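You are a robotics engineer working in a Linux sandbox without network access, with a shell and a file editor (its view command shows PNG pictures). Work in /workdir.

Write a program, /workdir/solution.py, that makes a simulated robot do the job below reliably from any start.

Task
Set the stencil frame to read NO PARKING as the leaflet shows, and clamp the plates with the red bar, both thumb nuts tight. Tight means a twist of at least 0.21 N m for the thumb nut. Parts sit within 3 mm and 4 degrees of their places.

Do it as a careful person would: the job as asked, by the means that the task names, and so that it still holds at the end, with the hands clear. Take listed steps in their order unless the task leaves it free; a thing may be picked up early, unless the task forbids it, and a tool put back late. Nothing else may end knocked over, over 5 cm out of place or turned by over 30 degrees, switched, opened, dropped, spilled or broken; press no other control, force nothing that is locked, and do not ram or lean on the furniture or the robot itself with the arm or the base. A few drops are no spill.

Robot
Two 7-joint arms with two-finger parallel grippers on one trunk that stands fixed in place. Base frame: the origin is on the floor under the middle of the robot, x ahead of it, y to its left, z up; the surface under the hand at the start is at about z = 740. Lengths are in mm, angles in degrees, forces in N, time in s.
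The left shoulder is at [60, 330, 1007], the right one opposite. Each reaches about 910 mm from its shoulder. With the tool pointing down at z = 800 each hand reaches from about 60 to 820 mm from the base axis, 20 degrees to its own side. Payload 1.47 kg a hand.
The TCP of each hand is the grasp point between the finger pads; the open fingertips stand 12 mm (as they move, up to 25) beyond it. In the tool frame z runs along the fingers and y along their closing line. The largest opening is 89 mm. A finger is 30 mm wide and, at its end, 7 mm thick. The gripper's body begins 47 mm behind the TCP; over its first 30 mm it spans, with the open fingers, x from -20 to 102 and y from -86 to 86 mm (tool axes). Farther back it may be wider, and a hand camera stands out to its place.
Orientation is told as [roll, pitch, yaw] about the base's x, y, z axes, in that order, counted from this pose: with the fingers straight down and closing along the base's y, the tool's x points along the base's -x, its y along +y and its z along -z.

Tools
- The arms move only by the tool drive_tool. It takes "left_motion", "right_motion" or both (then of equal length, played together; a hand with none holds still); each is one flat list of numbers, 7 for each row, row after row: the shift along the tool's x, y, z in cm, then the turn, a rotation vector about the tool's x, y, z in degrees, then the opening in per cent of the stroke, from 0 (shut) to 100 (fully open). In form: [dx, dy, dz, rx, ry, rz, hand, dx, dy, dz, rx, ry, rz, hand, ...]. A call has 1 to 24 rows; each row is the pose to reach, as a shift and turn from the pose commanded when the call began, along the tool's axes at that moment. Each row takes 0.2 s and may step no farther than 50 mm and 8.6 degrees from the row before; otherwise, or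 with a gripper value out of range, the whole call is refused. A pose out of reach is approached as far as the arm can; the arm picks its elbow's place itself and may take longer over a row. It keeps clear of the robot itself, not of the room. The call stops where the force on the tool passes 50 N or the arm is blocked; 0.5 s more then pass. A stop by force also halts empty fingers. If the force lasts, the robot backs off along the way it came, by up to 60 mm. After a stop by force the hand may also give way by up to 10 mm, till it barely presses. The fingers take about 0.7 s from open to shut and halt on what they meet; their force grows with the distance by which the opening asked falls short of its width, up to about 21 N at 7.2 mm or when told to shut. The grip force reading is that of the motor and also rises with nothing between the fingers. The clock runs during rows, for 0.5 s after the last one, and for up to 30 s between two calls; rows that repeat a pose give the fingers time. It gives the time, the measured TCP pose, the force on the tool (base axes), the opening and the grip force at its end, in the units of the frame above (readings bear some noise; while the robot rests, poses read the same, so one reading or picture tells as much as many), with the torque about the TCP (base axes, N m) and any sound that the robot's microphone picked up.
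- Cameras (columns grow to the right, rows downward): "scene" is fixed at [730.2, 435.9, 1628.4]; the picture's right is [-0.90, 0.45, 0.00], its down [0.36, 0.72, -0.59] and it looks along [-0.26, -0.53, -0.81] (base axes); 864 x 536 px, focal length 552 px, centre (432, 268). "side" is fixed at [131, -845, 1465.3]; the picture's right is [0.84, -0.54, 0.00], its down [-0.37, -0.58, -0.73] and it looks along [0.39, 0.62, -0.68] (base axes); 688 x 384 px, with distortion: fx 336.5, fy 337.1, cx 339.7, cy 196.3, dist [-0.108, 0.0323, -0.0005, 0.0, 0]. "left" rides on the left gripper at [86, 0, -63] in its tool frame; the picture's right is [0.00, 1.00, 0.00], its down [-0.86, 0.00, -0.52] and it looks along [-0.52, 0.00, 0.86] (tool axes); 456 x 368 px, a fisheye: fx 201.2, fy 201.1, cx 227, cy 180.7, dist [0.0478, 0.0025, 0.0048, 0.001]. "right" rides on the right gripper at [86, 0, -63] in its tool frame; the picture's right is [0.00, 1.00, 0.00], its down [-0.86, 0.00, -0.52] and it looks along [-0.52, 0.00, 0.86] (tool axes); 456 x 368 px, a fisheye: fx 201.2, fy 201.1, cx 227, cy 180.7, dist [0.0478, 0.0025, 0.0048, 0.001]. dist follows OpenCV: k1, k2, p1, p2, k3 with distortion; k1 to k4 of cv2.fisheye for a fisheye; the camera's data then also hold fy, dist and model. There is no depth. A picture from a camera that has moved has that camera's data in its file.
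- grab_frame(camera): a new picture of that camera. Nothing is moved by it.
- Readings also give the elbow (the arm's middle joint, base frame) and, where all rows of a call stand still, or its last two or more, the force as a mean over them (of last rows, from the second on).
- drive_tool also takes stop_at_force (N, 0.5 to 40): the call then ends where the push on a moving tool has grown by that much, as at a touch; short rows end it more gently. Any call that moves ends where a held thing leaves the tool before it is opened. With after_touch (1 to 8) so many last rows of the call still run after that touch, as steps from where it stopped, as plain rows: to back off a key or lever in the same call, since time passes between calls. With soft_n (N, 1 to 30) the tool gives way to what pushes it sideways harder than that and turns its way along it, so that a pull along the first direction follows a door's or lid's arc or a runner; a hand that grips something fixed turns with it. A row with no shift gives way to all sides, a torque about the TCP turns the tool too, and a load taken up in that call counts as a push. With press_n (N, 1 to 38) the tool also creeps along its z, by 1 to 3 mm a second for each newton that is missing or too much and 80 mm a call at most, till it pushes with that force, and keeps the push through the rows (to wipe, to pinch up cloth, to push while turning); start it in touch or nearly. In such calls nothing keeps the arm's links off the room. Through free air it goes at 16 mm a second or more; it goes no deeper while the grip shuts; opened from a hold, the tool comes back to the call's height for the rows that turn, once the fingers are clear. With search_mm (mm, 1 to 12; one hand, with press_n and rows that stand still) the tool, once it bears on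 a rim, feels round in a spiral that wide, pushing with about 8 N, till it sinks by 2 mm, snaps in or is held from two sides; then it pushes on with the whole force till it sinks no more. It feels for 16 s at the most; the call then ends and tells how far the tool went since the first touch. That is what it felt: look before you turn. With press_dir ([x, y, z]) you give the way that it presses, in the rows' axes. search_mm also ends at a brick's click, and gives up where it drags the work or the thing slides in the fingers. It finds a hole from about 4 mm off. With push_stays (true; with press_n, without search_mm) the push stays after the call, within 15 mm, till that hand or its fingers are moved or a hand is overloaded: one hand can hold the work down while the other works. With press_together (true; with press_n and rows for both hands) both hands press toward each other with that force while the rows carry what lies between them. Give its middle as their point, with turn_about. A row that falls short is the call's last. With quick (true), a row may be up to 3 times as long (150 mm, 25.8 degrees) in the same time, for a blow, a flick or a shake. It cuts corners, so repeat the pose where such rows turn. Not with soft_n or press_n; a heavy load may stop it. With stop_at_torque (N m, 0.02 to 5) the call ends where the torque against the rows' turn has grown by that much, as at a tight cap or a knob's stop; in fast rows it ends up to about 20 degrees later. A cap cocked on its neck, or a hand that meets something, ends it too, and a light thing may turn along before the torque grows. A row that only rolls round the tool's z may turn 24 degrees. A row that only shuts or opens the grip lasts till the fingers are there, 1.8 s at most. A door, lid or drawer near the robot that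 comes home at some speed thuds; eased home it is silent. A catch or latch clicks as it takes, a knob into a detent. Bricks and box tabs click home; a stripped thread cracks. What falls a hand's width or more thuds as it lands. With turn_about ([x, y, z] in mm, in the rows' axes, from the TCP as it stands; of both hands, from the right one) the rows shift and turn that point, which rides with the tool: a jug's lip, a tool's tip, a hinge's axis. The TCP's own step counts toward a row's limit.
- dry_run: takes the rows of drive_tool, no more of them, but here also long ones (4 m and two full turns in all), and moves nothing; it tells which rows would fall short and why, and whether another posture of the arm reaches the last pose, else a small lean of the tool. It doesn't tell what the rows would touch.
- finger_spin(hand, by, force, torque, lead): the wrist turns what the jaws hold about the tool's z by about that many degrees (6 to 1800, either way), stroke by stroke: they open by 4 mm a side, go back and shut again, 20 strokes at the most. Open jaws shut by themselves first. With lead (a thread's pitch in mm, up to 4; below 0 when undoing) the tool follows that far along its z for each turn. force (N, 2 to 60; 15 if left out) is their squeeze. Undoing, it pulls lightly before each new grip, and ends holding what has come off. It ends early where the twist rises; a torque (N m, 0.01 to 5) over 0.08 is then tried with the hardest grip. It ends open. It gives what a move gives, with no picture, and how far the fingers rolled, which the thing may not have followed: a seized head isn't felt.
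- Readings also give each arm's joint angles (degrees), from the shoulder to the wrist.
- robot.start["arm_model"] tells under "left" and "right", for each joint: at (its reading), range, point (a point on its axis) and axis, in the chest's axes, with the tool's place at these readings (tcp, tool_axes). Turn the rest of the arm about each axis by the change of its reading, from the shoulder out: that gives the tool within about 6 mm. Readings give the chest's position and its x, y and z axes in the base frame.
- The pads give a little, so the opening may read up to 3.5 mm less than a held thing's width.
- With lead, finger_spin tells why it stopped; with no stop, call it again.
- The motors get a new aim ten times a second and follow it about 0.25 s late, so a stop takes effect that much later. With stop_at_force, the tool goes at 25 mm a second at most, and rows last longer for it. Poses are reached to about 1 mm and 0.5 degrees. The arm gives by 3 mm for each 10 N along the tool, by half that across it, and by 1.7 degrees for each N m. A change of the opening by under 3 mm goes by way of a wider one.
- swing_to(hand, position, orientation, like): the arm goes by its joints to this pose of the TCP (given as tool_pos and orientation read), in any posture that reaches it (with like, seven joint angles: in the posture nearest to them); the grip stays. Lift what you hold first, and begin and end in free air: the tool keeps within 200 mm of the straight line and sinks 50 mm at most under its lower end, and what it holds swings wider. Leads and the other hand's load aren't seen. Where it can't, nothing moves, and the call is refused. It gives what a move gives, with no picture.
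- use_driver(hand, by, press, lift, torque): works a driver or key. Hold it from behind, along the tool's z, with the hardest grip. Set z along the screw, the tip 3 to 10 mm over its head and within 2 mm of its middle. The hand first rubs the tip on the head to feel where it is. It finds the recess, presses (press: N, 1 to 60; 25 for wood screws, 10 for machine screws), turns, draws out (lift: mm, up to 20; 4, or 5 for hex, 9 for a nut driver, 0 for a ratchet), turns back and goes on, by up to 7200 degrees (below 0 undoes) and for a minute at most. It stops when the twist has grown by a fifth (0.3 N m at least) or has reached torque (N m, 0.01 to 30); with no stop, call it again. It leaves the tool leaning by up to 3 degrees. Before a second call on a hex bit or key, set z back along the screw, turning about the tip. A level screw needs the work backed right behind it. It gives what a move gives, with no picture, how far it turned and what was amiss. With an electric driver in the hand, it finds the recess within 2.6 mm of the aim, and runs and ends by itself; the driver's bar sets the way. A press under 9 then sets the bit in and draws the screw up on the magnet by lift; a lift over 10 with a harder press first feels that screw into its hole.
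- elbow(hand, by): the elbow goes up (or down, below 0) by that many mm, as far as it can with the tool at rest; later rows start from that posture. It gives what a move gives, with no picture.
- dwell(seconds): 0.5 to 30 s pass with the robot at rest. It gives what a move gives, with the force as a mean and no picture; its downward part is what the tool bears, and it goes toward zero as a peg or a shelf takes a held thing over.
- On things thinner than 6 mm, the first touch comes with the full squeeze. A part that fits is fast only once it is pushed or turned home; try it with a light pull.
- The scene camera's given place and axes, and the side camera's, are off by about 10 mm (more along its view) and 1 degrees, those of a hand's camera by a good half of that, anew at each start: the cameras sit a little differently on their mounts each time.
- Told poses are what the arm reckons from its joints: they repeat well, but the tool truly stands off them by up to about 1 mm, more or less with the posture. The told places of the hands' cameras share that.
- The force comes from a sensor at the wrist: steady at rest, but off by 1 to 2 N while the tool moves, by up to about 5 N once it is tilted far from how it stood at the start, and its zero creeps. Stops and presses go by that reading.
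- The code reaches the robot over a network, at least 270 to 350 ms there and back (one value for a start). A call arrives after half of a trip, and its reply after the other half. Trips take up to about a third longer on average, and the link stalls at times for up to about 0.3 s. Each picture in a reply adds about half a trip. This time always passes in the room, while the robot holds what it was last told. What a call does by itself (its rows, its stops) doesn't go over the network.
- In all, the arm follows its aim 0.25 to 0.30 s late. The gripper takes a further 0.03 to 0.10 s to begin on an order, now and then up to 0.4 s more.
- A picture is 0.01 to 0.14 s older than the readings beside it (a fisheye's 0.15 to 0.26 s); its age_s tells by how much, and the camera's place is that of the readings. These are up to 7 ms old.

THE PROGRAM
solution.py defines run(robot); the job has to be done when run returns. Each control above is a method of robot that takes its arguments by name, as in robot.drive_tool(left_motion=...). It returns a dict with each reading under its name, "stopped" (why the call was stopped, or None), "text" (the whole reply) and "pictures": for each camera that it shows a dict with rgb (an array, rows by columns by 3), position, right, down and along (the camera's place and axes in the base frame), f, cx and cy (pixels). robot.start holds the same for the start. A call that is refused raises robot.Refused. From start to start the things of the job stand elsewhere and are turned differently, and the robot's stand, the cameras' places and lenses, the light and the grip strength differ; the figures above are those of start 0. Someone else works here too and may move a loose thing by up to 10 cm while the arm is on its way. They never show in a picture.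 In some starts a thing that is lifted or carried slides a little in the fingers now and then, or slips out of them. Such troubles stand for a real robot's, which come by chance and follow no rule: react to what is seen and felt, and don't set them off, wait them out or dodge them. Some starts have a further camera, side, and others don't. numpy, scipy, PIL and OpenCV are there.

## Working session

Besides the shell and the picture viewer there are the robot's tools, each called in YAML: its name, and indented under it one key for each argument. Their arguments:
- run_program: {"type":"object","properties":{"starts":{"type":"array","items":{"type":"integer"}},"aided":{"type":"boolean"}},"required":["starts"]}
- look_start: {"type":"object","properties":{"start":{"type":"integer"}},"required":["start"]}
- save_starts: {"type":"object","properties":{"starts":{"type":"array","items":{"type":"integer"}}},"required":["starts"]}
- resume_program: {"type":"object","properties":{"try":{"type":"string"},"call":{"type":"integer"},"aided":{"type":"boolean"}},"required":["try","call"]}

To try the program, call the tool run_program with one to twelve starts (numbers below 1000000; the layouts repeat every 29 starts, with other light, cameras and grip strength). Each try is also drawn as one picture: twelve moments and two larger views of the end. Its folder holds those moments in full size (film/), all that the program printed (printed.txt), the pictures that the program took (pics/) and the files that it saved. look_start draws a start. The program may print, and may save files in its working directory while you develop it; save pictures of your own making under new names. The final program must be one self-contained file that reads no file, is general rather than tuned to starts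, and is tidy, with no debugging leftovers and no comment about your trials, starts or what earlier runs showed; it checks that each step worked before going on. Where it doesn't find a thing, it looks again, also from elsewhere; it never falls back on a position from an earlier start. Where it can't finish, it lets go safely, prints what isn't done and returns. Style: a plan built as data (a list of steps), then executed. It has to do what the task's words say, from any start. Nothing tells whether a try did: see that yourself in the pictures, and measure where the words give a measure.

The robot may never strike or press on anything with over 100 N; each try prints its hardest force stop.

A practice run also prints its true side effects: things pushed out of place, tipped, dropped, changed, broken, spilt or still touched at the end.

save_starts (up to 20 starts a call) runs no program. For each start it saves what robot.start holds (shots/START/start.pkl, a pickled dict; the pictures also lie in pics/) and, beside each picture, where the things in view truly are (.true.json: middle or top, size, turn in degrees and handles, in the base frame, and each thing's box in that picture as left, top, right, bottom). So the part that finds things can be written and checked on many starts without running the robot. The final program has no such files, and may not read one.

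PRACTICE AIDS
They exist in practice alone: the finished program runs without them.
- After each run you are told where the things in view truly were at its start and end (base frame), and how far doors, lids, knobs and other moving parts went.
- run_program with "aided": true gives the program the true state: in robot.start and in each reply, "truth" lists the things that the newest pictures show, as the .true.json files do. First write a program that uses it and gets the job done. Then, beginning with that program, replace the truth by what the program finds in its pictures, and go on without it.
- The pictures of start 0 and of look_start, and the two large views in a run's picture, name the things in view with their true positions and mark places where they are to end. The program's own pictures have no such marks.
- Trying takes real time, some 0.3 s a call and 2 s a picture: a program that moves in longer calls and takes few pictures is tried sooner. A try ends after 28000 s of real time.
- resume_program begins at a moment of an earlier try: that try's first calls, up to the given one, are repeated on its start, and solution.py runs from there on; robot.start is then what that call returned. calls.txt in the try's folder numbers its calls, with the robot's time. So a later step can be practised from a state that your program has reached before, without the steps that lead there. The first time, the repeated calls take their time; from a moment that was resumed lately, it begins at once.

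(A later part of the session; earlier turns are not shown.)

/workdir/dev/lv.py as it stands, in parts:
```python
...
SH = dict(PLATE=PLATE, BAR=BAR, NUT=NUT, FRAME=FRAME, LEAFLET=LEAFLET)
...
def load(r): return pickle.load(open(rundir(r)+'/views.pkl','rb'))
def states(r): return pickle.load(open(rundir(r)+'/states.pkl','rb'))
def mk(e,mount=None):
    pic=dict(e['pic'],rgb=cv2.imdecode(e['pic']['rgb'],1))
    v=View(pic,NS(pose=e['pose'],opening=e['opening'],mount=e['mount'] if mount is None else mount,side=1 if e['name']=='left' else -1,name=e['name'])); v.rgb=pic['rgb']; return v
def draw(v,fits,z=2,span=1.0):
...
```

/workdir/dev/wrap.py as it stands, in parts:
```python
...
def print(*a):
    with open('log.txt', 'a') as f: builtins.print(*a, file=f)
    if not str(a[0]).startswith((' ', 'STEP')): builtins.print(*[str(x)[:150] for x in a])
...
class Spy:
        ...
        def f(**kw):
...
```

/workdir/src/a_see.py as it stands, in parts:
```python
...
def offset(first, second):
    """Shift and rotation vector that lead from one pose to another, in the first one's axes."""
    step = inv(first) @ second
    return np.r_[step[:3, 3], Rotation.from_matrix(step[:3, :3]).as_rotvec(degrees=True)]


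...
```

run_program:
  starts: [5,6,8,15,16,18,19,20,22,23,25,26]

```text
start 5: the program ran to its end; ended at 1666 s after 557 calls; force stops 0; side effects: none; picture: runs/015_start5/film.png
truly, at the start (base frame, mm): stencil frame middle [560.0, -144.0, 758.0], turned -89.0 degrees; letter n plate middle [716.0, 148.0, 750.0], turned 73.0 degrees; letter o plate middle [725.0, -298.0, 750.0], turned -75.0 degrees; blank plate middle [699.0, 25.0, 750.0], turned -61.0 degrees; letter p plate middle [576.0, 263.0, 750.0], turned 35.0 degrees; letter a plate middle [716.0, -400.0, 750.0], turned -73.0 degrees; letter r plate middle [701.0, 261.0, 750.0], turned 166.0 degrees; letter k plate middle [721.0, -86.0, 750.0], turned -100.0 degrees; letter i plate middle [621.0, -548.0, 750.0], turned -122.0 degrees; letter n plate middle [816.0, -427.0, 750.0], turned 164.0 degrees; letter g plate middle [727.0, -200.0, 750.0], turned -101.0 degrees; clamp bar middle [444.0, -77.0, 748.0], turned -89.0 degrees; thumb nut middle [498.0, 222.0, 749.0], turned 156.0 degrees; thumb nut middle [396.0, -284.0, 749.0], turned 75.0 degrees
truly, at the end (base frame, mm): stencil frame middle [560.0, -144.0, 758.0], turned -89.0 degrees; letter n plate middle [556.0, 85.0, 755.0], turned -89.0 degrees; letter o plate middle [558.0, 34.0, 755.0], turned -89.0 degrees; blank plate middle [558.0, -16.0, 755.0], turned -89.0 degrees; letter p plate middle [558.0, -67.0, 755.0], turned -89.0 degrees; letter a plate middle [560.0, -118.0, 755.0], turned -89.0 degrees; letter r plate middle [560.0, -169.0, 755.0], turned -89.0 degrees; letter k plate middle [560.0, -220.0, 755.0], turned -89.0 degrees; letter i plate middle [561.0, -271.0, 755.0], turned -89.0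 degrees; letter n plate middle [562.0, -322.0, 755.0], turned -89.0 degrees; letter g plate middle [563.0, -369.0, 758.0], turned -89.0 degrees; clamp bar middle [444.0, -77.0, 748.0], turned -89.0 degrees; thumb nut middle [498.0, 222.0, 749.0], turned 156.0 degrees; thumb nut middle [396.0, -284.0, 749.0], turned 75.0 degrees
set plate 4, 'P': the move was stopped: stopped in row 1 (left hand): the held thing left the tool; the commanded pose is now the measured one
set plate 7, 'K': the plate does not lie in its pocket
set plate 7, 'K': the part does not lie where it was seen
set plate 7, 'K': the part does not lie where it was seen
set plate 8, 'I': the plate does not lie in its pocket
set plate 8, 'I': the plate does not lie in its pocket
set plate 8, 'I': the plate does not lie in its pocket
set plate 9, 'N': the plate does not lie in its pocket
check the text: a plate is amiss
check the text: the part does not lie where it was seen
check the text: the part is nowhere to be seen
check the text: the part is nowhere to be seen
check the text: the part is nowhere to be seen
check the text: the part is nowhere to be seen
check the text: the part is nowhere to be seen
check the text: the part is nowhere to be seen
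GAVE UP

start 6: the program ran to its end; ended at 1130 s after 395 calls; force stops 0; side effects: none; picture: runs/015_start6/film.png
truly, at the start (base frame, mm): stencil frame middle [514.0, 36.0, 758.0], turned -90.0 degrees; letter n plate middle [635.0, 270.0, 750.0], turned -108.0 degrees; letter o plate middle [655.0, -93.0, 750.0], turned -81.0 degrees; blank plate middle [685.0, 186.0, 750.0], turned -84.0 degrees; letter p plate middle [564.0, 438.0, 750.0], turned -165.0 degrees; letter a plate middle [679.0, -178.0, 750.0], turned -86.0 degrees; letter r plate middle [796.0, 326.0, 750.0], turned -24.0 degrees; letter k plate middle [655.0, 109.0, 750.0], turned -98.0 degrees; letter i plate middle [404.0, -375.0, 750.0], turned -37.0 degrees; letter n plate middle [728.0, -302.0, 750.0], turned 77.0 degrees; letter g plate middle [680.0, 26.0, 750.0], turned 84.0 degrees; clamp bar middle [383.0, 75.0, 748.0], turned -97.0 degrees; thumb nut middle [649.0, 441.0, 749.0], turned -85.0 degrees; thumb nut middle [606.0, -289.0, 749.0], turned 118.0 degrees
truly, at the end (base frame, mm): stencil frame middle [513.0, 36.0, 758.0], turned -90.0 degrees; letter n plate middle [513.0, 266.0, 755.0], turned -90.0 degrees; letter o plate middle [513.0, 215.0, 755.0], turned -90.0 degrees; blank plate middle [513.0, 164.0, 755.0], turned -90.0 degrees; letter p plate middle [513.0, 113.0, 755.0], turned -90.0 degrees; letter a plate middle [512.0, 62.0, 755.0], turned -90.0 degrees; letter r plate middle [513.0, 11.0, 755.0], turned -90.0 degrees; letter k plate middle [514.0, -40.0, 755.0], turned -90.0 degrees; letter i plate middle [513.0, -91.0, 755.0], turned -90.0 degrees; letter n plate middle [513.0, -142.0, 755.0], turned -90.0 degrees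; letter g plate middle [514.0, -193.0, 755.0], turned -90.0 degrees; clamp bar middle [479.0, 35.0, 755.0], turned -90.0 degrees; thumb nut middle [478.0, 307.0, 772.0], turned 161.0 degrees; thumb nut middle [480.0, -235.0, 772.0], turned 50.0 degrees
set plate 5, 'A': the part does not lie where it was seen
check the text: a plate is amiss
check the text: a plate is amiss
check the text: a plate is amiss
check the text: a plate is amiss
ALL DONE calls 395 t=1129.7 real=2064

start 8: the program ran to its end; ended at 893 s after 289 calls; force stops 0; side effects: none; picture: runs/015_start8/film.png
truly, at the start (base frame, mm): stencil frame middle [491.0, 16.0, 758.0], turned -89.0 degrees; letter n plate middle [539.0, 458.0, 750.0], turned -29.0 degrees; letter o plate middle [654.0, -144.0, 750.0], turned 97.0 degrees; blank plate middle [668.0, 209.0, 750.0], turned -116.0 degrees; letter p plate middle [511.0, 353.0, 750.0], turned -89.0 degrees; letter a plate middle [722.0, -339.0, 750.0], turned -145.0 degrees; letter r plate middle [655.0, 315.0, 750.0], turned 37.0 degrees; letter k plate middle [617.0, 63.0, 750.0], turned -93.0 degrees; letter i plate middle [485.0, -398.0, 750.0], turned 12.0 degrees; letter n plate middle [629.0, -354.0, 750.0], turned -172.0 degrees; letter g plate middle [633.0, -39.0, 750.0], turned 112.0 degrees; clamp bar middle [329.0, 117.0, 748.0], turned 90.0 degrees; thumb nut middle [384.0, 75.0, 749.0], turned 128.0 degrees; thumb nut middle [650.0, -213.0, 749.0], turned 12.0 degrees
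truly, at the end (base frame, mm): stencil frame middle [490.0, 15.0, 758.0], turned -89.0 degrees; letter n plate middle [486.0, 245.0, 755.0], turned -88.0 degrees; letter o plate middle [487.0, 194.0, 755.0], turned -89.0 degrees; blank plate middle [488.0, 143.0, 755.0], turned -89.0 degrees; letter p plate middle [489.0, 92.0, 755.0], turned -89.0 degrees; letter a plate middle [489.0, 41.0, 755.0], turned -89.0 degrees; letter r plate middle [491.0, -10.0, 755.0], turned -89.0 degrees; letter k plate middle [492.0, -61.0, 755.0], turned -89.0 degrees; letter i plate middle [493.0, -112.0, 755.0], turned -89.0 degrees; letter n plate middle [494.0, -163.0, 755.0], turned -89.0 degrees; letter g plate middle [496.0, -214.0, 755.0], turned -89.0 degrees; clamp bar middle [456.0, 14.0, 755.0], turned 91.0 degrees; thumb nut middle [450.0, 286.0, 772.0], turned 88.0 degrees; thumb nut middle [462.0, -256.0, 772.0], turned -64.0 degrees
set plate 3, ' ': the move was stopped: stopped in row 6 (left hand): the held thing left the tool; the commanded pose is now the measured one
set plate 3, ' ': the part does not lie where it was seen
ALL DONE calls 289 t=892.9 real=1641

start 15: the program ran to its end; ended at 936 s after 333 calls; force stops 0; side effects: none; picture: runs/015_start15/film.png
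truly, at the start (base frame, mm): stencil frame middle [558.0, -50.0, 758.0], turned -90.0 degrees; letter n plate middle [571.0, 408.0, 750.0], turned -9.0 degrees; letter o plate middle [717.0, -187.0, 750.0], turned -95.0 degrees; blank plate middle [676.0, 111.0, 750.0], turned -76.0 degrees; letter p plate middle [714.0, 385.0, 750.0], turned -146.0 degrees; letter a plate middle [706.0, -282.0, 750.0], turned -24.0 degrees; letter r plate middle [679.0, 217.0, 750.0], turned 19.0 degrees; letter k plate middle [700.0, 7.0, 750.0], turned -69.0 degrees; letter i plate middle [492.0, -440.0, 750.0], turned -114.0 degrees; letter n plate middle [822.0, -384.0, 750.0], turned -30.0 degrees; letter g plate middle [709.0, -96.0, 750.0], turned 53.0 degrees; clamp bar middle [413.0, -14.0, 748.0], turned -85.0 degrees; thumb nut middle [529.0, 323.0, 749.0], turned 97.0 degrees; thumb nut middle [492.0, -534.0, 749.0], turned -45.0 degrees
truly, at the end (base frame, mm): stencil frame middle [556.0, -51.0, 758.0], turned -90.0 degrees; letter n plate middle [555.0, 178.0, 755.0], turned -90.0 degrees; letter o plate middle [555.0, 128.0, 755.0], turned -89.0 degrees; blank plate middle [556.0, 76.0, 755.0], turned -90.0 degrees; letter p plate middle [556.0, 26.0, 755.0], turned -89.0 degrees; letter a plate middle [557.0, -26.0, 755.0], turned -90.0 degrees; letter r plate middle [557.0, -76.0, 755.0], turned -90.0 degrees; letter k plate middle [557.0, -128.0, 755.0], turned -90.0 degrees; letter i plate middle [558.0, -178.0, 755.0], turned -90.0 degrees; letter n plate middle [558.0, -230.0, 755.0], turned -89.0 degrees; letter g plate middle [558.0, -281.0, 755.0], turned -90.0 degrees; clamp bar middle [523.0, -51.0, 755.0], turned -90.0 degrees; thumb nut middle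 [520.0, 220.0, 772.0], turned 15.0 degrees; thumb nut middle [524.0, -322.0, 772.0], turned -97.0 degrees
set plate 4, 'P': the fingers closed on nothing
set plate 4, 'P': the part does not lie where it was seen
set plate 7, 'K': the move was stopped: stopped in row 1 (left hand): the held thing left the tool; the commanded pose is now the measured one
lay the bar over the studs: the bar does not lie on the plates
lay the bar over the studs: the bar does not lie on the plates
ALL DONE calls 333 t=935.5 real=1765

start 16: the program ran to its end; ended at 964 s after 313 calls; force stops 0; side effects: none; picture: runs/015_start16/film.png
truly, at the start (base frame, mm): stencil frame middle [542.0, -30.0, 758.0], turned -91.0 degrees; letter n plate middle [756.0, 167.0, 750.0], turned -160.0 degrees; letter o plate middle [660.0, -236.0, 750.0], turned -37.0 degrees; blank plate middle [658.0, 135.0, 750.0], turned 15.0 degrees; letter p plate middle [482.0, 406.0, 750.0], turned -102.0 degrees; letter a plate middle [765.0, -374.0, 750.0], turned 53.0 degrees; letter r plate middle [638.0, 317.0, 750.0], turned 72.0 degrees; letter k plate middle [729.0, -12.0, 750.0], turned 125.0 degrees; letter i plate middle [560.0, -386.0, 750.0], turned 116.0 degrees; letter n plate middle [637.0, -508.0, 750.0], turned -81.0 degrees; letter g plate middle [663.0, -144.0, 750.0], turned -86.0 degrees; clamp bar middle [415.0, -18.0, 748.0], turned -88.0 degrees; thumb nut middle [427.0, 322.0, 749.0], turned -170.0 degrees; thumb nut middle [499.0, -515.0, 749.0], turned -114.0 degrees
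truly, at the end (base frame, mm): stencil frame middle [543.0, -34.0, 758.0], turned -91.0 degrees; letter n plate middle [546.0, 195.0, 755.0], turned -91.0 degrees; letter o plate middle [545.0, 144.0, 755.0], turned -91.0 degrees; blank plate middle [545.0, 93.0, 755.0], turned -91.0 degrees; letter p plate middle [544.0, 42.0, 755.0], turned -91.0 degrees; letter a plate middle [543.0, -9.0, 755.0], turned -91.0 degrees; letter r plate middle [543.0, -60.0, 755.0], turned -91.0 degrees; letter k plate middle [542.0, -111.0, 755.0], turned -91.0 degrees; letter i plate middle [541.0, -162.0, 755.0], turned -91.0 degrees; letter n plate middle [541.0, -213.0, 755.0], turned -91.0 degrees; letter g plate middle [541.0, -263.0, 755.0], turned -91.0 degrees; clamp bar middle [508.0, -33.0, 755.0], turned -91.0 degrees; thumb nut middle [512.0, 237.0, 772.0], turned 88.0 degrees; thumb nut middle [506.0, -305.0, 772.0], turned 179.0 degrees
set plate 3, ' ': the part does not lie where it was seen
set the second nut on its stud: the frame is not where it was
set the second nut on its stud: the part does not lie where it was seen
ALL DONE calls 313 t=963.6 real=1775

start 18: the program ran to its end; ended at 1108 s after 406 calls; force stops 0; side effects: none; picture: runs/015_start18/film.png
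truly, at the start (base frame, mm): stencil frame middle [447.0, -143.0, 758.0], turned -88.0 degrees; letter n plate middle [645.0, 248.0, 750.0], turned 88.0 degrees; letter o plate middle [589.0, -319.0, 750.0], turned 124.0 degrees; blank plate middle [589.0, 81.0, 750.0], turned 54.0 degrees; letter p plate middle [510.0, 212.0, 750.0], turned -87.0 degrees; letter a plate middle [575.0, -470.0, 750.0], turned -137.0 degrees; letter r plate middle [447.0, 314.0, 750.0], turned 130.0 degrees; letter k plate middle [592.0, -30.0, 750.0], turned -72.0 degrees; letter i plate middle [448.0, -536.0, 750.0], turned 29.0 degrees; letter n plate middle [584.0, -609.0, 750.0], turned 35.0 degrees; letter g plate middle [651.0, -185.0, 750.0], turned -12.0 degrees; clamp bar middle [345.0, -93.0, 748.0], turned -91.0 degrees; thumb nut middle [296.0, 86.0, 749.0], turned -178.0 degrees; thumb nut middle [351.0, -455.0, 749.0], turned -160.0 degrees
truly, at the end (base frame, mm): stencil frame middle [449.0, -141.0, 758.0], turned -88.0 degrees; letter n plate middle [438.0, 88.0, 755.0], turned -87.0 degrees; letter o plate middle [441.0, 37.0, 755.0], turned -87.0 degrees; blank plate middle [443.0, -14.0, 755.0], turned -88.0 degrees; letter p plate middle [446.0, -65.0, 755.0], turned -87.0 degrees; letter a plate middle [447.0, -116.0, 755.0], turned -88.0 degrees; letter r plate middle [450.0, -167.0, 755.0], turned -87.0 degrees; letter k plate middle [452.0, -218.0, 755.0], turned -88.0 degrees; letter i plate middle [454.0, -269.0, 755.0], turned -88.0 degrees; letter n plate middle [456.0, -320.0, 755.0], turned -88.0 degrees; letter g plate middle [459.0, -370.0, 755.0], turned -87.0 degrees; clamp bar middle [415.0, -144.0, 755.0], turned -87.0 degrees; thumb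 nut middle [403.0, 128.0, 772.0], turned 141.0 degrees; thumb nut middle [426.0, -414.0, 772.0], turned 156.0 degrees; leaflet middle [834.0, -219.0, 873.0], turned -86.0 degrees
set plate 2, 'O': the plate does not lie in its pocket
set plate 3, ' ': the part does not lie where it was seen
set plate 7, 'K': the plate does not lie in its pocket
set plate 9, 'N': the plate does not lie in its pocket
set plate 10, 'G': the plate does not lie in its pocket
lay the bar over the studs: the bar does not go over the studs
set the second nut on its stud: the frame is not where it was
set the second nut on its stud: the part does not lie where it was seen
set the second nut on its stud: the right arm fell short
check that the first nut is still tight: the frame is not where it was
check that the first nut is still tight: the frame is not where it was
check that the first nut is still tight: the frame is not where it was
check that the first nut is still tight: the frame is not where it was
check that the first nut is still tight: the frame is not where it was
check that the first nut is still tight: the frame is not where it was
check that the first nut is still tight: the frame is not where it was
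check that the first nut is still tight: the frame is not where it was
GAVE UP

start 19: the program ran to its end; ended at 849 s after 275 calls; force stops 0; side effects: none; picture: runs/015_start19/film.png
truly, at the start (base frame, mm): stencil frame middle [551.0, -25.0, 758.0], turned -91.0 degrees; letter n plate middle [716.0, 386.0, 750.0], turned -101.0 degrees; letter o plate middle [672.0, -121.0, 750.0], turned -92.0 degrees; blank plate middle [715.0, 286.0, 750.0], turned -157.0 degrees; letter p plate middle [469.0, 338.0, 750.0], turned 61.0 degrees; letter a plate middle [684.0, -227.0, 750.0], turned -58.0 degrees; letter r plate middle [545.0, 500.0, 750.0], turned -70.0 degrees; letter k plate middle [730.0, 47.0, 750.0], turned -73.0 degrees; letter i plate middle [542.0, -413.0, 750.0], turned 44.0 degrees; letter n plate middle [756.0, -381.0, 750.0], turned -12.0 degrees; letter g plate middle [719.0, -44.0, 750.0], turned -103.0 degrees; clamp bar middle [441.0, -19.0, 748.0], turned -90.0 degrees; thumb nut middle [611.0, 340.0, 749.0], turned 146.0 degrees; thumb nut middle [386.0, -290.0, 749.0], turned -27.0 degrees
truly, at the end (base frame, mm): stencil frame middle [548.0, -25.0, 758.0], turned -92.0 degrees; letter n plate middle [555.0, 204.0, 755.0], turned -92.0 degrees; letter o plate middle [553.0, 154.0, 755.0], turned -92.0 degrees; blank plate middle [552.0, 102.0, 755.0], turned -92.0 degrees; letter p plate middle [551.0, 51.0, 755.0], turned -92.0 degrees; letter a plate middle [549.0, 1.0, 755.0], turned -92.0 degrees; letter r plate middle [548.0, -51.0, 755.0], turned -92.0 degrees; letter k plate middle [547.0, -102.0, 755.0], turned -92.0 degrees; letter i plate middle [545.0, -152.0, 755.0], turned -92.0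 degrees; letter n plate middle [544.0, -204.0, 755.0], turned -92.0 degrees; letter g plate middle [541.0, -254.0, 755.0], turned -92.0 degrees; clamp bar middle [514.0, -25.0, 755.0], turned -92.0 degrees; thumb nut middle [522.0, 247.0, 772.0], turned 32.0 degrees; thumb nut middle [507.0, -295.0, 772.0], turned -95.0 degrees
set plate 1, 'N': the part does not lie where it was seen
ALL DONE calls 275 t=849.3 real=1554

start 20: the program ran to its end; ended at 834 s after 278 calls; force stops 0; side effects: none; picture: runs/015_start20/film.png
truly, at the start (base frame, mm): stencil frame middle [443.0, -21.0, 758.0], turned -86.0 degrees; letter n plate middle [450.0, 425.0, 750.0], turned 124.0 degrees; letter o plate middle [627.0, -165.0, 750.0], turned -94.0 degrees; blank plate middle [621.0, 165.0, 750.0], turned 12.0 degrees; letter p plate middle [321.0, 348.0, 750.0], turned 37.0 degrees; letter a plate middle [661.0, -411.0, 750.0], turned -137.0 degrees; letter r plate middle [623.0, 370.0, 750.0], turned -153.0 degrees; letter k plate middle [604.0, 57.0, 750.0], turned -103.0 degrees; letter i plate middle [465.0, -440.0, 750.0], turned -33.0 degrees; letter n plate middle [652.0, -269.0, 750.0], turned -75.0 degrees; letter g plate middle [609.0, -50.0, 750.0], turned 74.0 degrees; clamp bar middle [326.0, -7.0, 748.0], turned -90.0 degrees; thumb nut middle [459.0, 331.0, 749.0], turned 65.0 degrees; thumb nut middle [279.0, -188.0, 749.0], turned 32.0 degrees; leaflet middle [827.0, 61.0, 873.0], turned -87.0 degrees
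truly, at the end (base frame, mm): stencil frame middle [442.0, -22.0, 758.0], turned -86.0 degrees; letter n plate middle [425.0, 207.0, 755.0], turned -86.0 degrees; letter o plate middle [429.0, 157.0, 755.0], turned -86.0 degrees; blank plate middle [432.0, 106.0, 755.0], turned -86.0 degrees; letter p plate middle [437.0, 55.0, 755.0], turned -86.0 degrees; letter a plate middle [440.0, 4.0, 755.0], turned -86.0 degrees; letter r plate middle [444.0, -47.0, 755.0], turned -86.0 degrees; letter k plate middle [447.0, -98.0, 755.0], turned -86.0 degrees; letter i plate middle [451.0, -148.0, 755.0], turned -86.0 degrees; letter n plate middle [454.0, -199.0, 755.0], turned -86.0 degrees; letter g plate middle [458.0, -250.0, 755.0], turned -86.0 degrees; clamp bar middle [407.0, -24.0, 755.0], turned -86.0 degrees; thumb nut middle [388.0, 246.0, 772.0], turned -34.0 degrees; thumb nut middle [427.0, -294.0, 772.0], turned -46.0 degrees
ALL DONE calls 278 t=833.6 real=1577

start 22: the program ran to its end; ended at 907 s after 288 calls; force stops 0; side effects: none; picture: runs/015_start22/film.png
truly, at the start (base frame, mm): stencil frame middle [530.0, -58.0, 758.0], turned -91.0 degrees; letter n plate middle [773.0, 221.0, 750.0], turned 108.0 degrees; letter o plate middle [680.0, -194.0, 750.0], turned -108.0 degrees; blank plate middle [656.0, 220.0, 750.0], turned -5.0 degrees; letter p plate middle [564.0, 375.0, 750.0], turned 91.0 degrees; letter a plate middle [652.0, -301.0, 750.0], turned -79.0 degrees; letter r plate middle [744.0, 383.0, 750.0], turned 45.0 degrees; letter k plate middle [729.0, 38.0, 750.0], turned -91.0 degrees; letter i plate middle [562.0, -452.0, 750.0], turned -17.0 degrees; letter n plate middle [419.0, -465.0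, 750.0], turned -87.0 degrees; letter g plate middle [661.0, -95.0, 750.0], turned -91.0 degrees; clamp bar middle [413.0, 15.0, 748.0], turned -88.0 degrees; thumb nut middle [458.0, 347.0, 749.0], turned 111.0 degrees; thumb nut middle [691.0, -375.0, 749.0], turned 127.0 degrees
truly, at the end (base frame, mm): stencil frame middle [529.0, -58.0, 758.0], turned -91.0 degrees; letter n plate middle [533.0, 171.0, 755.0], turned -91.0 degrees; letter o plate middle [532.0, 121.0, 755.0], turned -91.0 degrees; blank plate middle [531.0, 70.0, 755.0], turned -91.0 degrees; letter p plate middle [530.0, 19.0, 755.0], turned -91.0 degrees; letter a plate middle [530.0, -32.0, 755.0], turned -91.0 degrees; letter r plate middle [529.0, -83.0, 755.0], turned -91.0 degrees; letter k plate middle [529.0, -133.0, 755.0], turned -91.0 degrees; letter i plate middle [528.0, -185.0, 755.0], turned -91.0 degrees; letter n plate middle [527.0, -236.0, 755.0], turned -91.0 degrees; letter g plate middle [527.0, -287.0, 755.0], turned -91.0 degrees; clamp bar middle [496.0, -58.0, 755.0], turned -91.0 degrees; thumb nut middle [499.0, 214.0, 772.0], turned 24.0 degrees; thumb nut middle [492.0, -328.0, 772.0], turned 62.0 degrees
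ALL DONE calls 288 t=907.1 real=1711

start 23: the program ran to its end; ended at 859 s after 285 calls; force stops 0; side effects: none; picture: runs/015_start23/film.png
truly, at the start (base frame, mm): stencil frame middle [395.0, -73.0, 758.0], turned -93.0 degrees; letter n plate middle [512.0, 311.0, 750.0], turned -4.0 degrees; letter o plate middle [543.0, -232.0, 750.0], turned -90.0 degrees; blank plate middle [547.0, 58.0, 750.0], turned -101.0 degrees; letter p plate middle [387.0, 314.0, 750.0], turned 161.0 degrees; letter a plate middle [600.0, -310.0, 750.0], turned -81.0 degrees; letter r plate middle [666.0, 207.0, 750.0], turned -161.0 degrees; letter k plate middle [560.0, -35.0, 750.0], turned -102.0 degrees; letter i plate middle [565.0, -406.0, 750.0], turned 41.0 degrees; letter n plate middle [424.0, -512.0, 750.0], turned 137.0 degrees; letter g plate middle [529.0, -144.0, 750.0], turned 8.0 degrees; clamp bar middle [289.0, -57.0, 748.0], turned -89.0 degrees; thumb nut middle [289.0, 331.0, 749.0], turned -5.0 degrees; thumb nut middle [321.0, -477.0, 749.0], turned 73.0 degrees; leaflet middle [793.0, -113.0, 873.0], turned -83.0 degrees
truly, at the end (base frame, mm): stencil frame middle [394.0, -73.0, 758.0], turned -93.0 degrees; letter n plate middle [406.0, 156.0, 755.0], turned -93.0 degrees; letter o plate middle [404.0, 106.0, 755.0], turned -93.0 degrees; blank plate middle [401.0, 54.0, 755.0], turned -93.0 degrees; letter p plate middle [398.0, 3.0, 755.0], turned -93.0 degrees; letter a plate middle [396.0, -48.0, 755.0], turned -93.0 degrees; letter r plate middle [393.0, -99.0, 755.0], turned -93.0 degrees; letter k plate middle [390.0, -150.0, 755.0], turned -93.0 degrees; letter i plate middle [388.0, -200.0,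 755.0], turned -93.0 degrees; letter n plate middle [385.0, -251.0, 755.0], turned -93.0 degrees; letter g plate middle [382.0, -302.0, 755.0], turned -94.0 degrees; clamp bar middle [360.0, -72.0, 755.0], turned -93.0 degrees; thumb nut middle [374.0, 199.0, 772.0], turned -85.0 degrees; thumb nut middle [346.0, -342.0, 772.0], turned 16.0 degrees
set plate 7, 'K': the part does not lie where it was seen
tighten the second nut: the frame is not where it was
tighten the second nut: the frame is not where it was
tighten the second nut: the frame is not where it was
tighten the second nut: the frame is not where it was
tighten the second nut: the frame is not where it was
tighten the second nut: the frame is not where it was
tighten the second nut: the frame is not where it was
tighten the second nut: the frame is not where it was
GAVE UP

start 25: the program ran to its end; ended at 908 s after 303 calls; force stops 0; side effects: none; picture: runs/015_start25/film.png
truly, at the start (base frame, mm): stencil frame middle [496.0, -141.0, 758.0], turned -89.0 degrees; letter n plate middle [666.0, 75.0, 750.0], turned -179.0 degrees; letter o plate middle [691.0, -256.0, 750.0], turned -91.0 degrees; blank plate middle [643.0, -23.0, 750.0], turned -75.0 degrees; letter p plate middle [585.0, 234.0, 750.0], turned -171.0 degrees; letter a plate middle [707.0, -533.0, 750.0], turned -135.0 degrees; letter r plate middle [764.0, 106.0, 750.0], turned -23.0 degrees; letter k plate middle [628.0, -175.0, 750.0], turned -87.0 degrees; letter i plate middle [386.0, -610.0, 750.0], turned -81.0 degrees; letter n plate middle [591.0, -538.0, 750.0], turned -1.0 degrees; letter g plate middle [641.0, -400.0, 750.0], turned 90.0 degrees; clamp bar middle [382.0, -151.0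, 748.0], turned -95.0 degrees; thumb nut middle [432.0, 255.0, 749.0], turned -53.0 degrees; thumb nut middle [516.0, -506.0, 749.0], turned 111.0 degrees
truly, at the end (base frame, mm): stencil frame middle [495.0, -141.0, 758.0], turned -89.0 degrees; letter n plate middle [489.0, 89.0, 755.0], turned -89.0 degrees; letter o plate middle [491.0, 38.0, 755.0], turned -89.0 degrees; blank plate middle [492.0, -13.0, 755.0], turned -88.0 degrees; letter p plate middle [494.0, -64.0, 755.0], turned -89.0 degrees; letter a plate middle [495.0, -115.0, 755.0], turned -89.0 degrees; letter r plate middle [496.0, -166.0, 755.0], turned -89.0 degrees; letter k plate middle [497.0, -217.0, 755.0], turned -88.0 degrees; letter i plate middle [499.0, -268.0, 755.0], turned -89.0 degrees; letter n plate middle [500.0, -319.0, 755.0], turned -89.0 degrees; letter g plate middle [500.0, -370.0, 755.0], turned -88.0 degrees; clamp bar middle [462.0, -141.0, 755.0], turned -89.0 degrees; thumb nut middle [454.0, 129.0, 772.0], turned 133.0 degrees; thumb nut middle [468.0, -412.0, 772.0], turned 79.0 degrees
set plate 5, 'A': the plate does not lie in its pocket
set plate 6, 'R': the fingers closed on nothing
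set plate 6, 'R': the part does not lie where it was seen
ALL DONE calls 303 t=907.5 real=1766

start 26: the program ran to its end; ended at 864 s after 269 calls; force stops 0; side effects: none; picture: runs/015_start26/film.png
truly, at the start (base frame, mm): stencil frame middle [423.0, -118.0, 758.0], turned -89.0 degrees; letter n plate middle [502.0, 336.0, 750.0], turned -101.0 degrees; letter o plate middle [591.0, -242.0, 750.0], turned -105.0 degrees; blank plate middle [567.0, 59.0, 750.0], turned -29.0 degrees; letter p plate middle [375.0, 292.0, 750.0], turned 22.0 degrees; letter a plate middle [593.0, -333.0, 750.0], turned 116.0 degrees; letter r plate middle [548.0, 219.0, 750.0], turned -119.0 degrees; letter k plate middle [553.0, -51.0, 750.0], turned -95.0 degrees; letter i plate middle [579.0, -521.0, 750.0], turned 78.0 degrees; letter n plate middle [282.0, -432.0, 750.0], turned -152.0 degrees; letter g plate middle [573.0, -142.0, 750.0], turned -171.0 degrees; clamp bar middle [320.0, -71.0, 748.0], turned -91.0 degrees; thumb nut middle [279.0, 276.0, 749.0], turned 48.0 degrees; thumb nut middle [268.0, -245.0, 749.0], turned 19.0 degrees
truly, at the end (base frame, mm): stencil frame middle [422.0, -116.0, 758.0], turned -89.0 degrees; letter n plate middle [418.0, 114.0, 755.0], turned -89.0 degrees; letter o plate middle [418.0, 63.0, 755.0], turned -89.0 degrees; blank plate middle [420.0, 12.0, 755.0], turned -89.0 degrees; letter p plate middle [421.0, -39.0, 755.0], turned -89.0 degrees; letter a plate middle [421.0, -90.0, 755.0], turned -88.0 degrees; letter r plate middle [422.0, -141.0, 755.0], turned -89.0 degrees; letter k plate middle [423.0, -192.0, 755.0], turned -89.0 degrees; letter i plate middle [424.0, -243.0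, 755.0], turned -89.0 degrees; letter n plate middle [425.0, -295.0, 755.0], turned -89.0 degrees; letter g plate middle [426.0, -345.0, 755.0], turned -89.0 degrees; clamp bar middle [387.0, -117.0, 755.0], turned -89.0 degrees; thumb nut middle [383.0, 155.0, 772.0], turned -54.0 degrees; thumb nut middle [392.0, -387.0, 772.0], turned -88.0 degrees
ALL DONE calls 269 t=863.9 real=1674
```

```bash
cd /workdir/dev && cat > t16.py <<'E'
from lv import *
for d in sorted(glob.glob('/workdir/runs/'+sys.argv[1]+'*')):
    r=d.split('/')[-1]; L=load(r); S=states(r)
    if 13 not in S: continue
    out=[]
    for i,e in enumerate(L):
        fs=[f for f in e['fits'] if f[0]=='FRAME']
        if e['call']>S[13]['calls'] and fs: out.append(f"{i}{e['name'][0]}:"+'/'.join(f'{f[3]:.2f}'[2:] for f in fs)+f"({offset(fs[-1][1],fs[-1][2])[0]:.0f},{offset(fs[-1][1],fs[-1][2])[1]:.0f})")
    print(r[9:],*out[:17])
E
python3 t16.py 015
```

```text
15 48l:98(1,1) 49r:95(-1,-0) 54l:98(1,1) 55r:95(-1,0) 60l:98(1,1) 61r:95(-0,-0) 65l:63(0,-0) 66l:63(0,-1) 67l:65(0,-1) 68l:65(0,-1) 69l:64(0,-1) 71r:85(1,-1) 72r:80(1,-1) 73r:87(1,-1) 74r:84(1,-2) 75r:83(2,-2) 76l:66(1,-1)
16 46l:95(-0,0) 47r:98(-0,-0) 51l:00(0,0) 52l:93(-0,0) 53l:00(-0,0) 54l:98(-0,0) 55l:00(-0,-0) 57r:75(1,-1) 58r:48(2,-3) 68r:56(2,-0) 69r:78(5,1) 70r:95(2,1) 71r:00(2,0) 72r:00(2,-0) 73l:00(1,1) 74l:95(1,1) 75r:00(2,-0)
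18 57l:77(1,-2) 58r:96(-2,-0) 61l:98(2,2) 62r:00(-1,-1) 66l:65(1,-0) 67l:64(1,-1) 68l:66(1,-1) 69l:66(1,-1) 70l:53(0,-3) 72r:75(1,-2) 73r:33(1,-2) 79r:70(1,2) 80r:84(-0,3) 81r:90(-0,2) 82r:93(-0,2) 83r:93(-1,1) 84l:00(-2,3)
19 46l:00(-1,0) 47r:98(-0,0) 51l:00(-0,1) 52l:66(-0,-0) 53l:81(-0,-0) 54l:68(-0,-0) 55l:70(-0,-0) 57r:62(0,-2) 58r:63(0,-2) 59r:63(0,-2) 60r:63(0,-2) 61r:64(1,-3) 62l:00(-0,0) 63l:00(-0,-0) 64r:66(1,-1) 65r:64(1,-1) 66l:00(-0,0)
20 44l:00(0,2) 45r:91(-1,-1) 49l:84(1,1) 50l:74(0,0) 51l:00(0,0) 52l:00(1,1) 53l:84(1,0) 55r:61(1,-1) 56r:63(1,-2) 57r:65(1,-1) 58r:65(1,-2) 59r:65(1,-2) 60l:98(1,0) 61l:00(1,0) 62r:67(1,-1) 63r:67(0,-1) 64l:00(1,0)
22 46l:00(0,2) 47r:98(-1,-0) 51l:65(1,-0) 52l:70(1,0) 53l:66(1,-0) 54l:66(1,-0) 55l:67(1,-0) 57r:60(1,-1) 58r:59(1,-2) 59r:63(1,-2) 60r:63(1,-1) 61r:63(1,-2) 62l:67(1,-1) 63l:66(1,-0) 64l:66(1,-1) 65r:63(1,-2) 66r:62(1,-2)
23 46l:98(-0,1) 47r:96(-0,0) 51l:00/00(-0,0) 52l:00/68(-0,0) 53l:00/79(-0,0) 54l:00/63(-0,0) 55l:00/78(-0,0) 57r:80(-0,-1) 58r:64(-0,-1) 59r:65(-0,-1) 60r:65(-0,-1) 61r:65(0,-2) 62l:00/88(-0,-1) 63l:00/71(-0,-1) 64r:66(1,-2) 65r:49/45(0,-2) 66r:47/41(0,-2)
25 50l:98(-0,1) 51r:84(-2,0) 55l:98(1,1) 56l:00(0,1) 57l:00(0,1) 58l:00(0,1) 59l:98(0,0) 61r:80(2,-2) 62r:69(2,-2) 63r:87(1,-1) 64r:87(1,-1) 65r:92(1,-2) 66l:91(-1,2) 67l:95(-1,2) 68l:98(-1,1) 69r:87(1,-1) 70r:90(1,-1)
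26 44l:87(-0,0) 45r:98(-1,-1) 49l:90(-0,1) 50l:65(-1,-1) 51l:93(-1,-0) 52l:93(-1,-0) 53l:93(-1,0) 55r:61(0,-2) 56r:62(-0,-2) 57r:68(-0,-2) 58r:64(-0,-2) 59r:66(-1,-3) 60l:93(-2,0) 61l:93(-1,-0) 62r:98(-0,-2) 63r:98(-0,-2) 64l:93(-2,-0)
6 74l:98(1,0) 75r:90(-0,-1) 79l:00(1,1) 80l:00(0,0) 81l:00(1,0) 82l:00(1,0) 83l:00(1,-0) 85r:78(1,-1) 86r:61(1,-1) 87r:69(0,-1) 88r:68(1,-1) 89r:69(1,-2) 90l:00(1,-1) 91l:00(1,-1) 92r:66(1,-1) 93r:67(1,-1) 94l:00(1,-1)
8 47l:98(-1,2) 48r:90(-1,-1) 52l:74(-1,1) 53l:91(-1,1) 54l:00(-1,1) 55l:00(-1,1) 56l:77/57(-0,1) 58r:56(1,-2) 59r:55(1,-2) 60r:62(0,-2) 61r:60(1,-2) 62r:59(1,-2) 63l:00/80(-0,1) 64l:00/83(-0,1) 65r:66(1,-2) 66r:62(1,-2) 67l:00/00(-0,1)
```

```bash
cd /workdir/dev && cat > t17.py <<'E'
from lv import *
ims=[]
for a in sys.argv[2:]:
    r,k=a.split(':'); e=load(r)[int(k)]; v=mk(e); fs=[f for f in e['fits'] if f[0]==sys.argv[1]]
    f=max(fs,key=lambda f:f[3]) if fs else None
    ims.append(draw(v,[(SH[f[0]],f[2],f[6])] if f else [],2))
ims+=[0*ims[0]]*(len(ims)%2)
cv2.imwrite('/workdir/v/a.png',np.vstack([np.hstack(ims[i:i+2]) for i in range(0,len(ims),2)]))
E
python3 t17.py FRAME 015_start23:66 015_start22:60 015_start18:73 015_start18:86
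```

```text
(no output)
```

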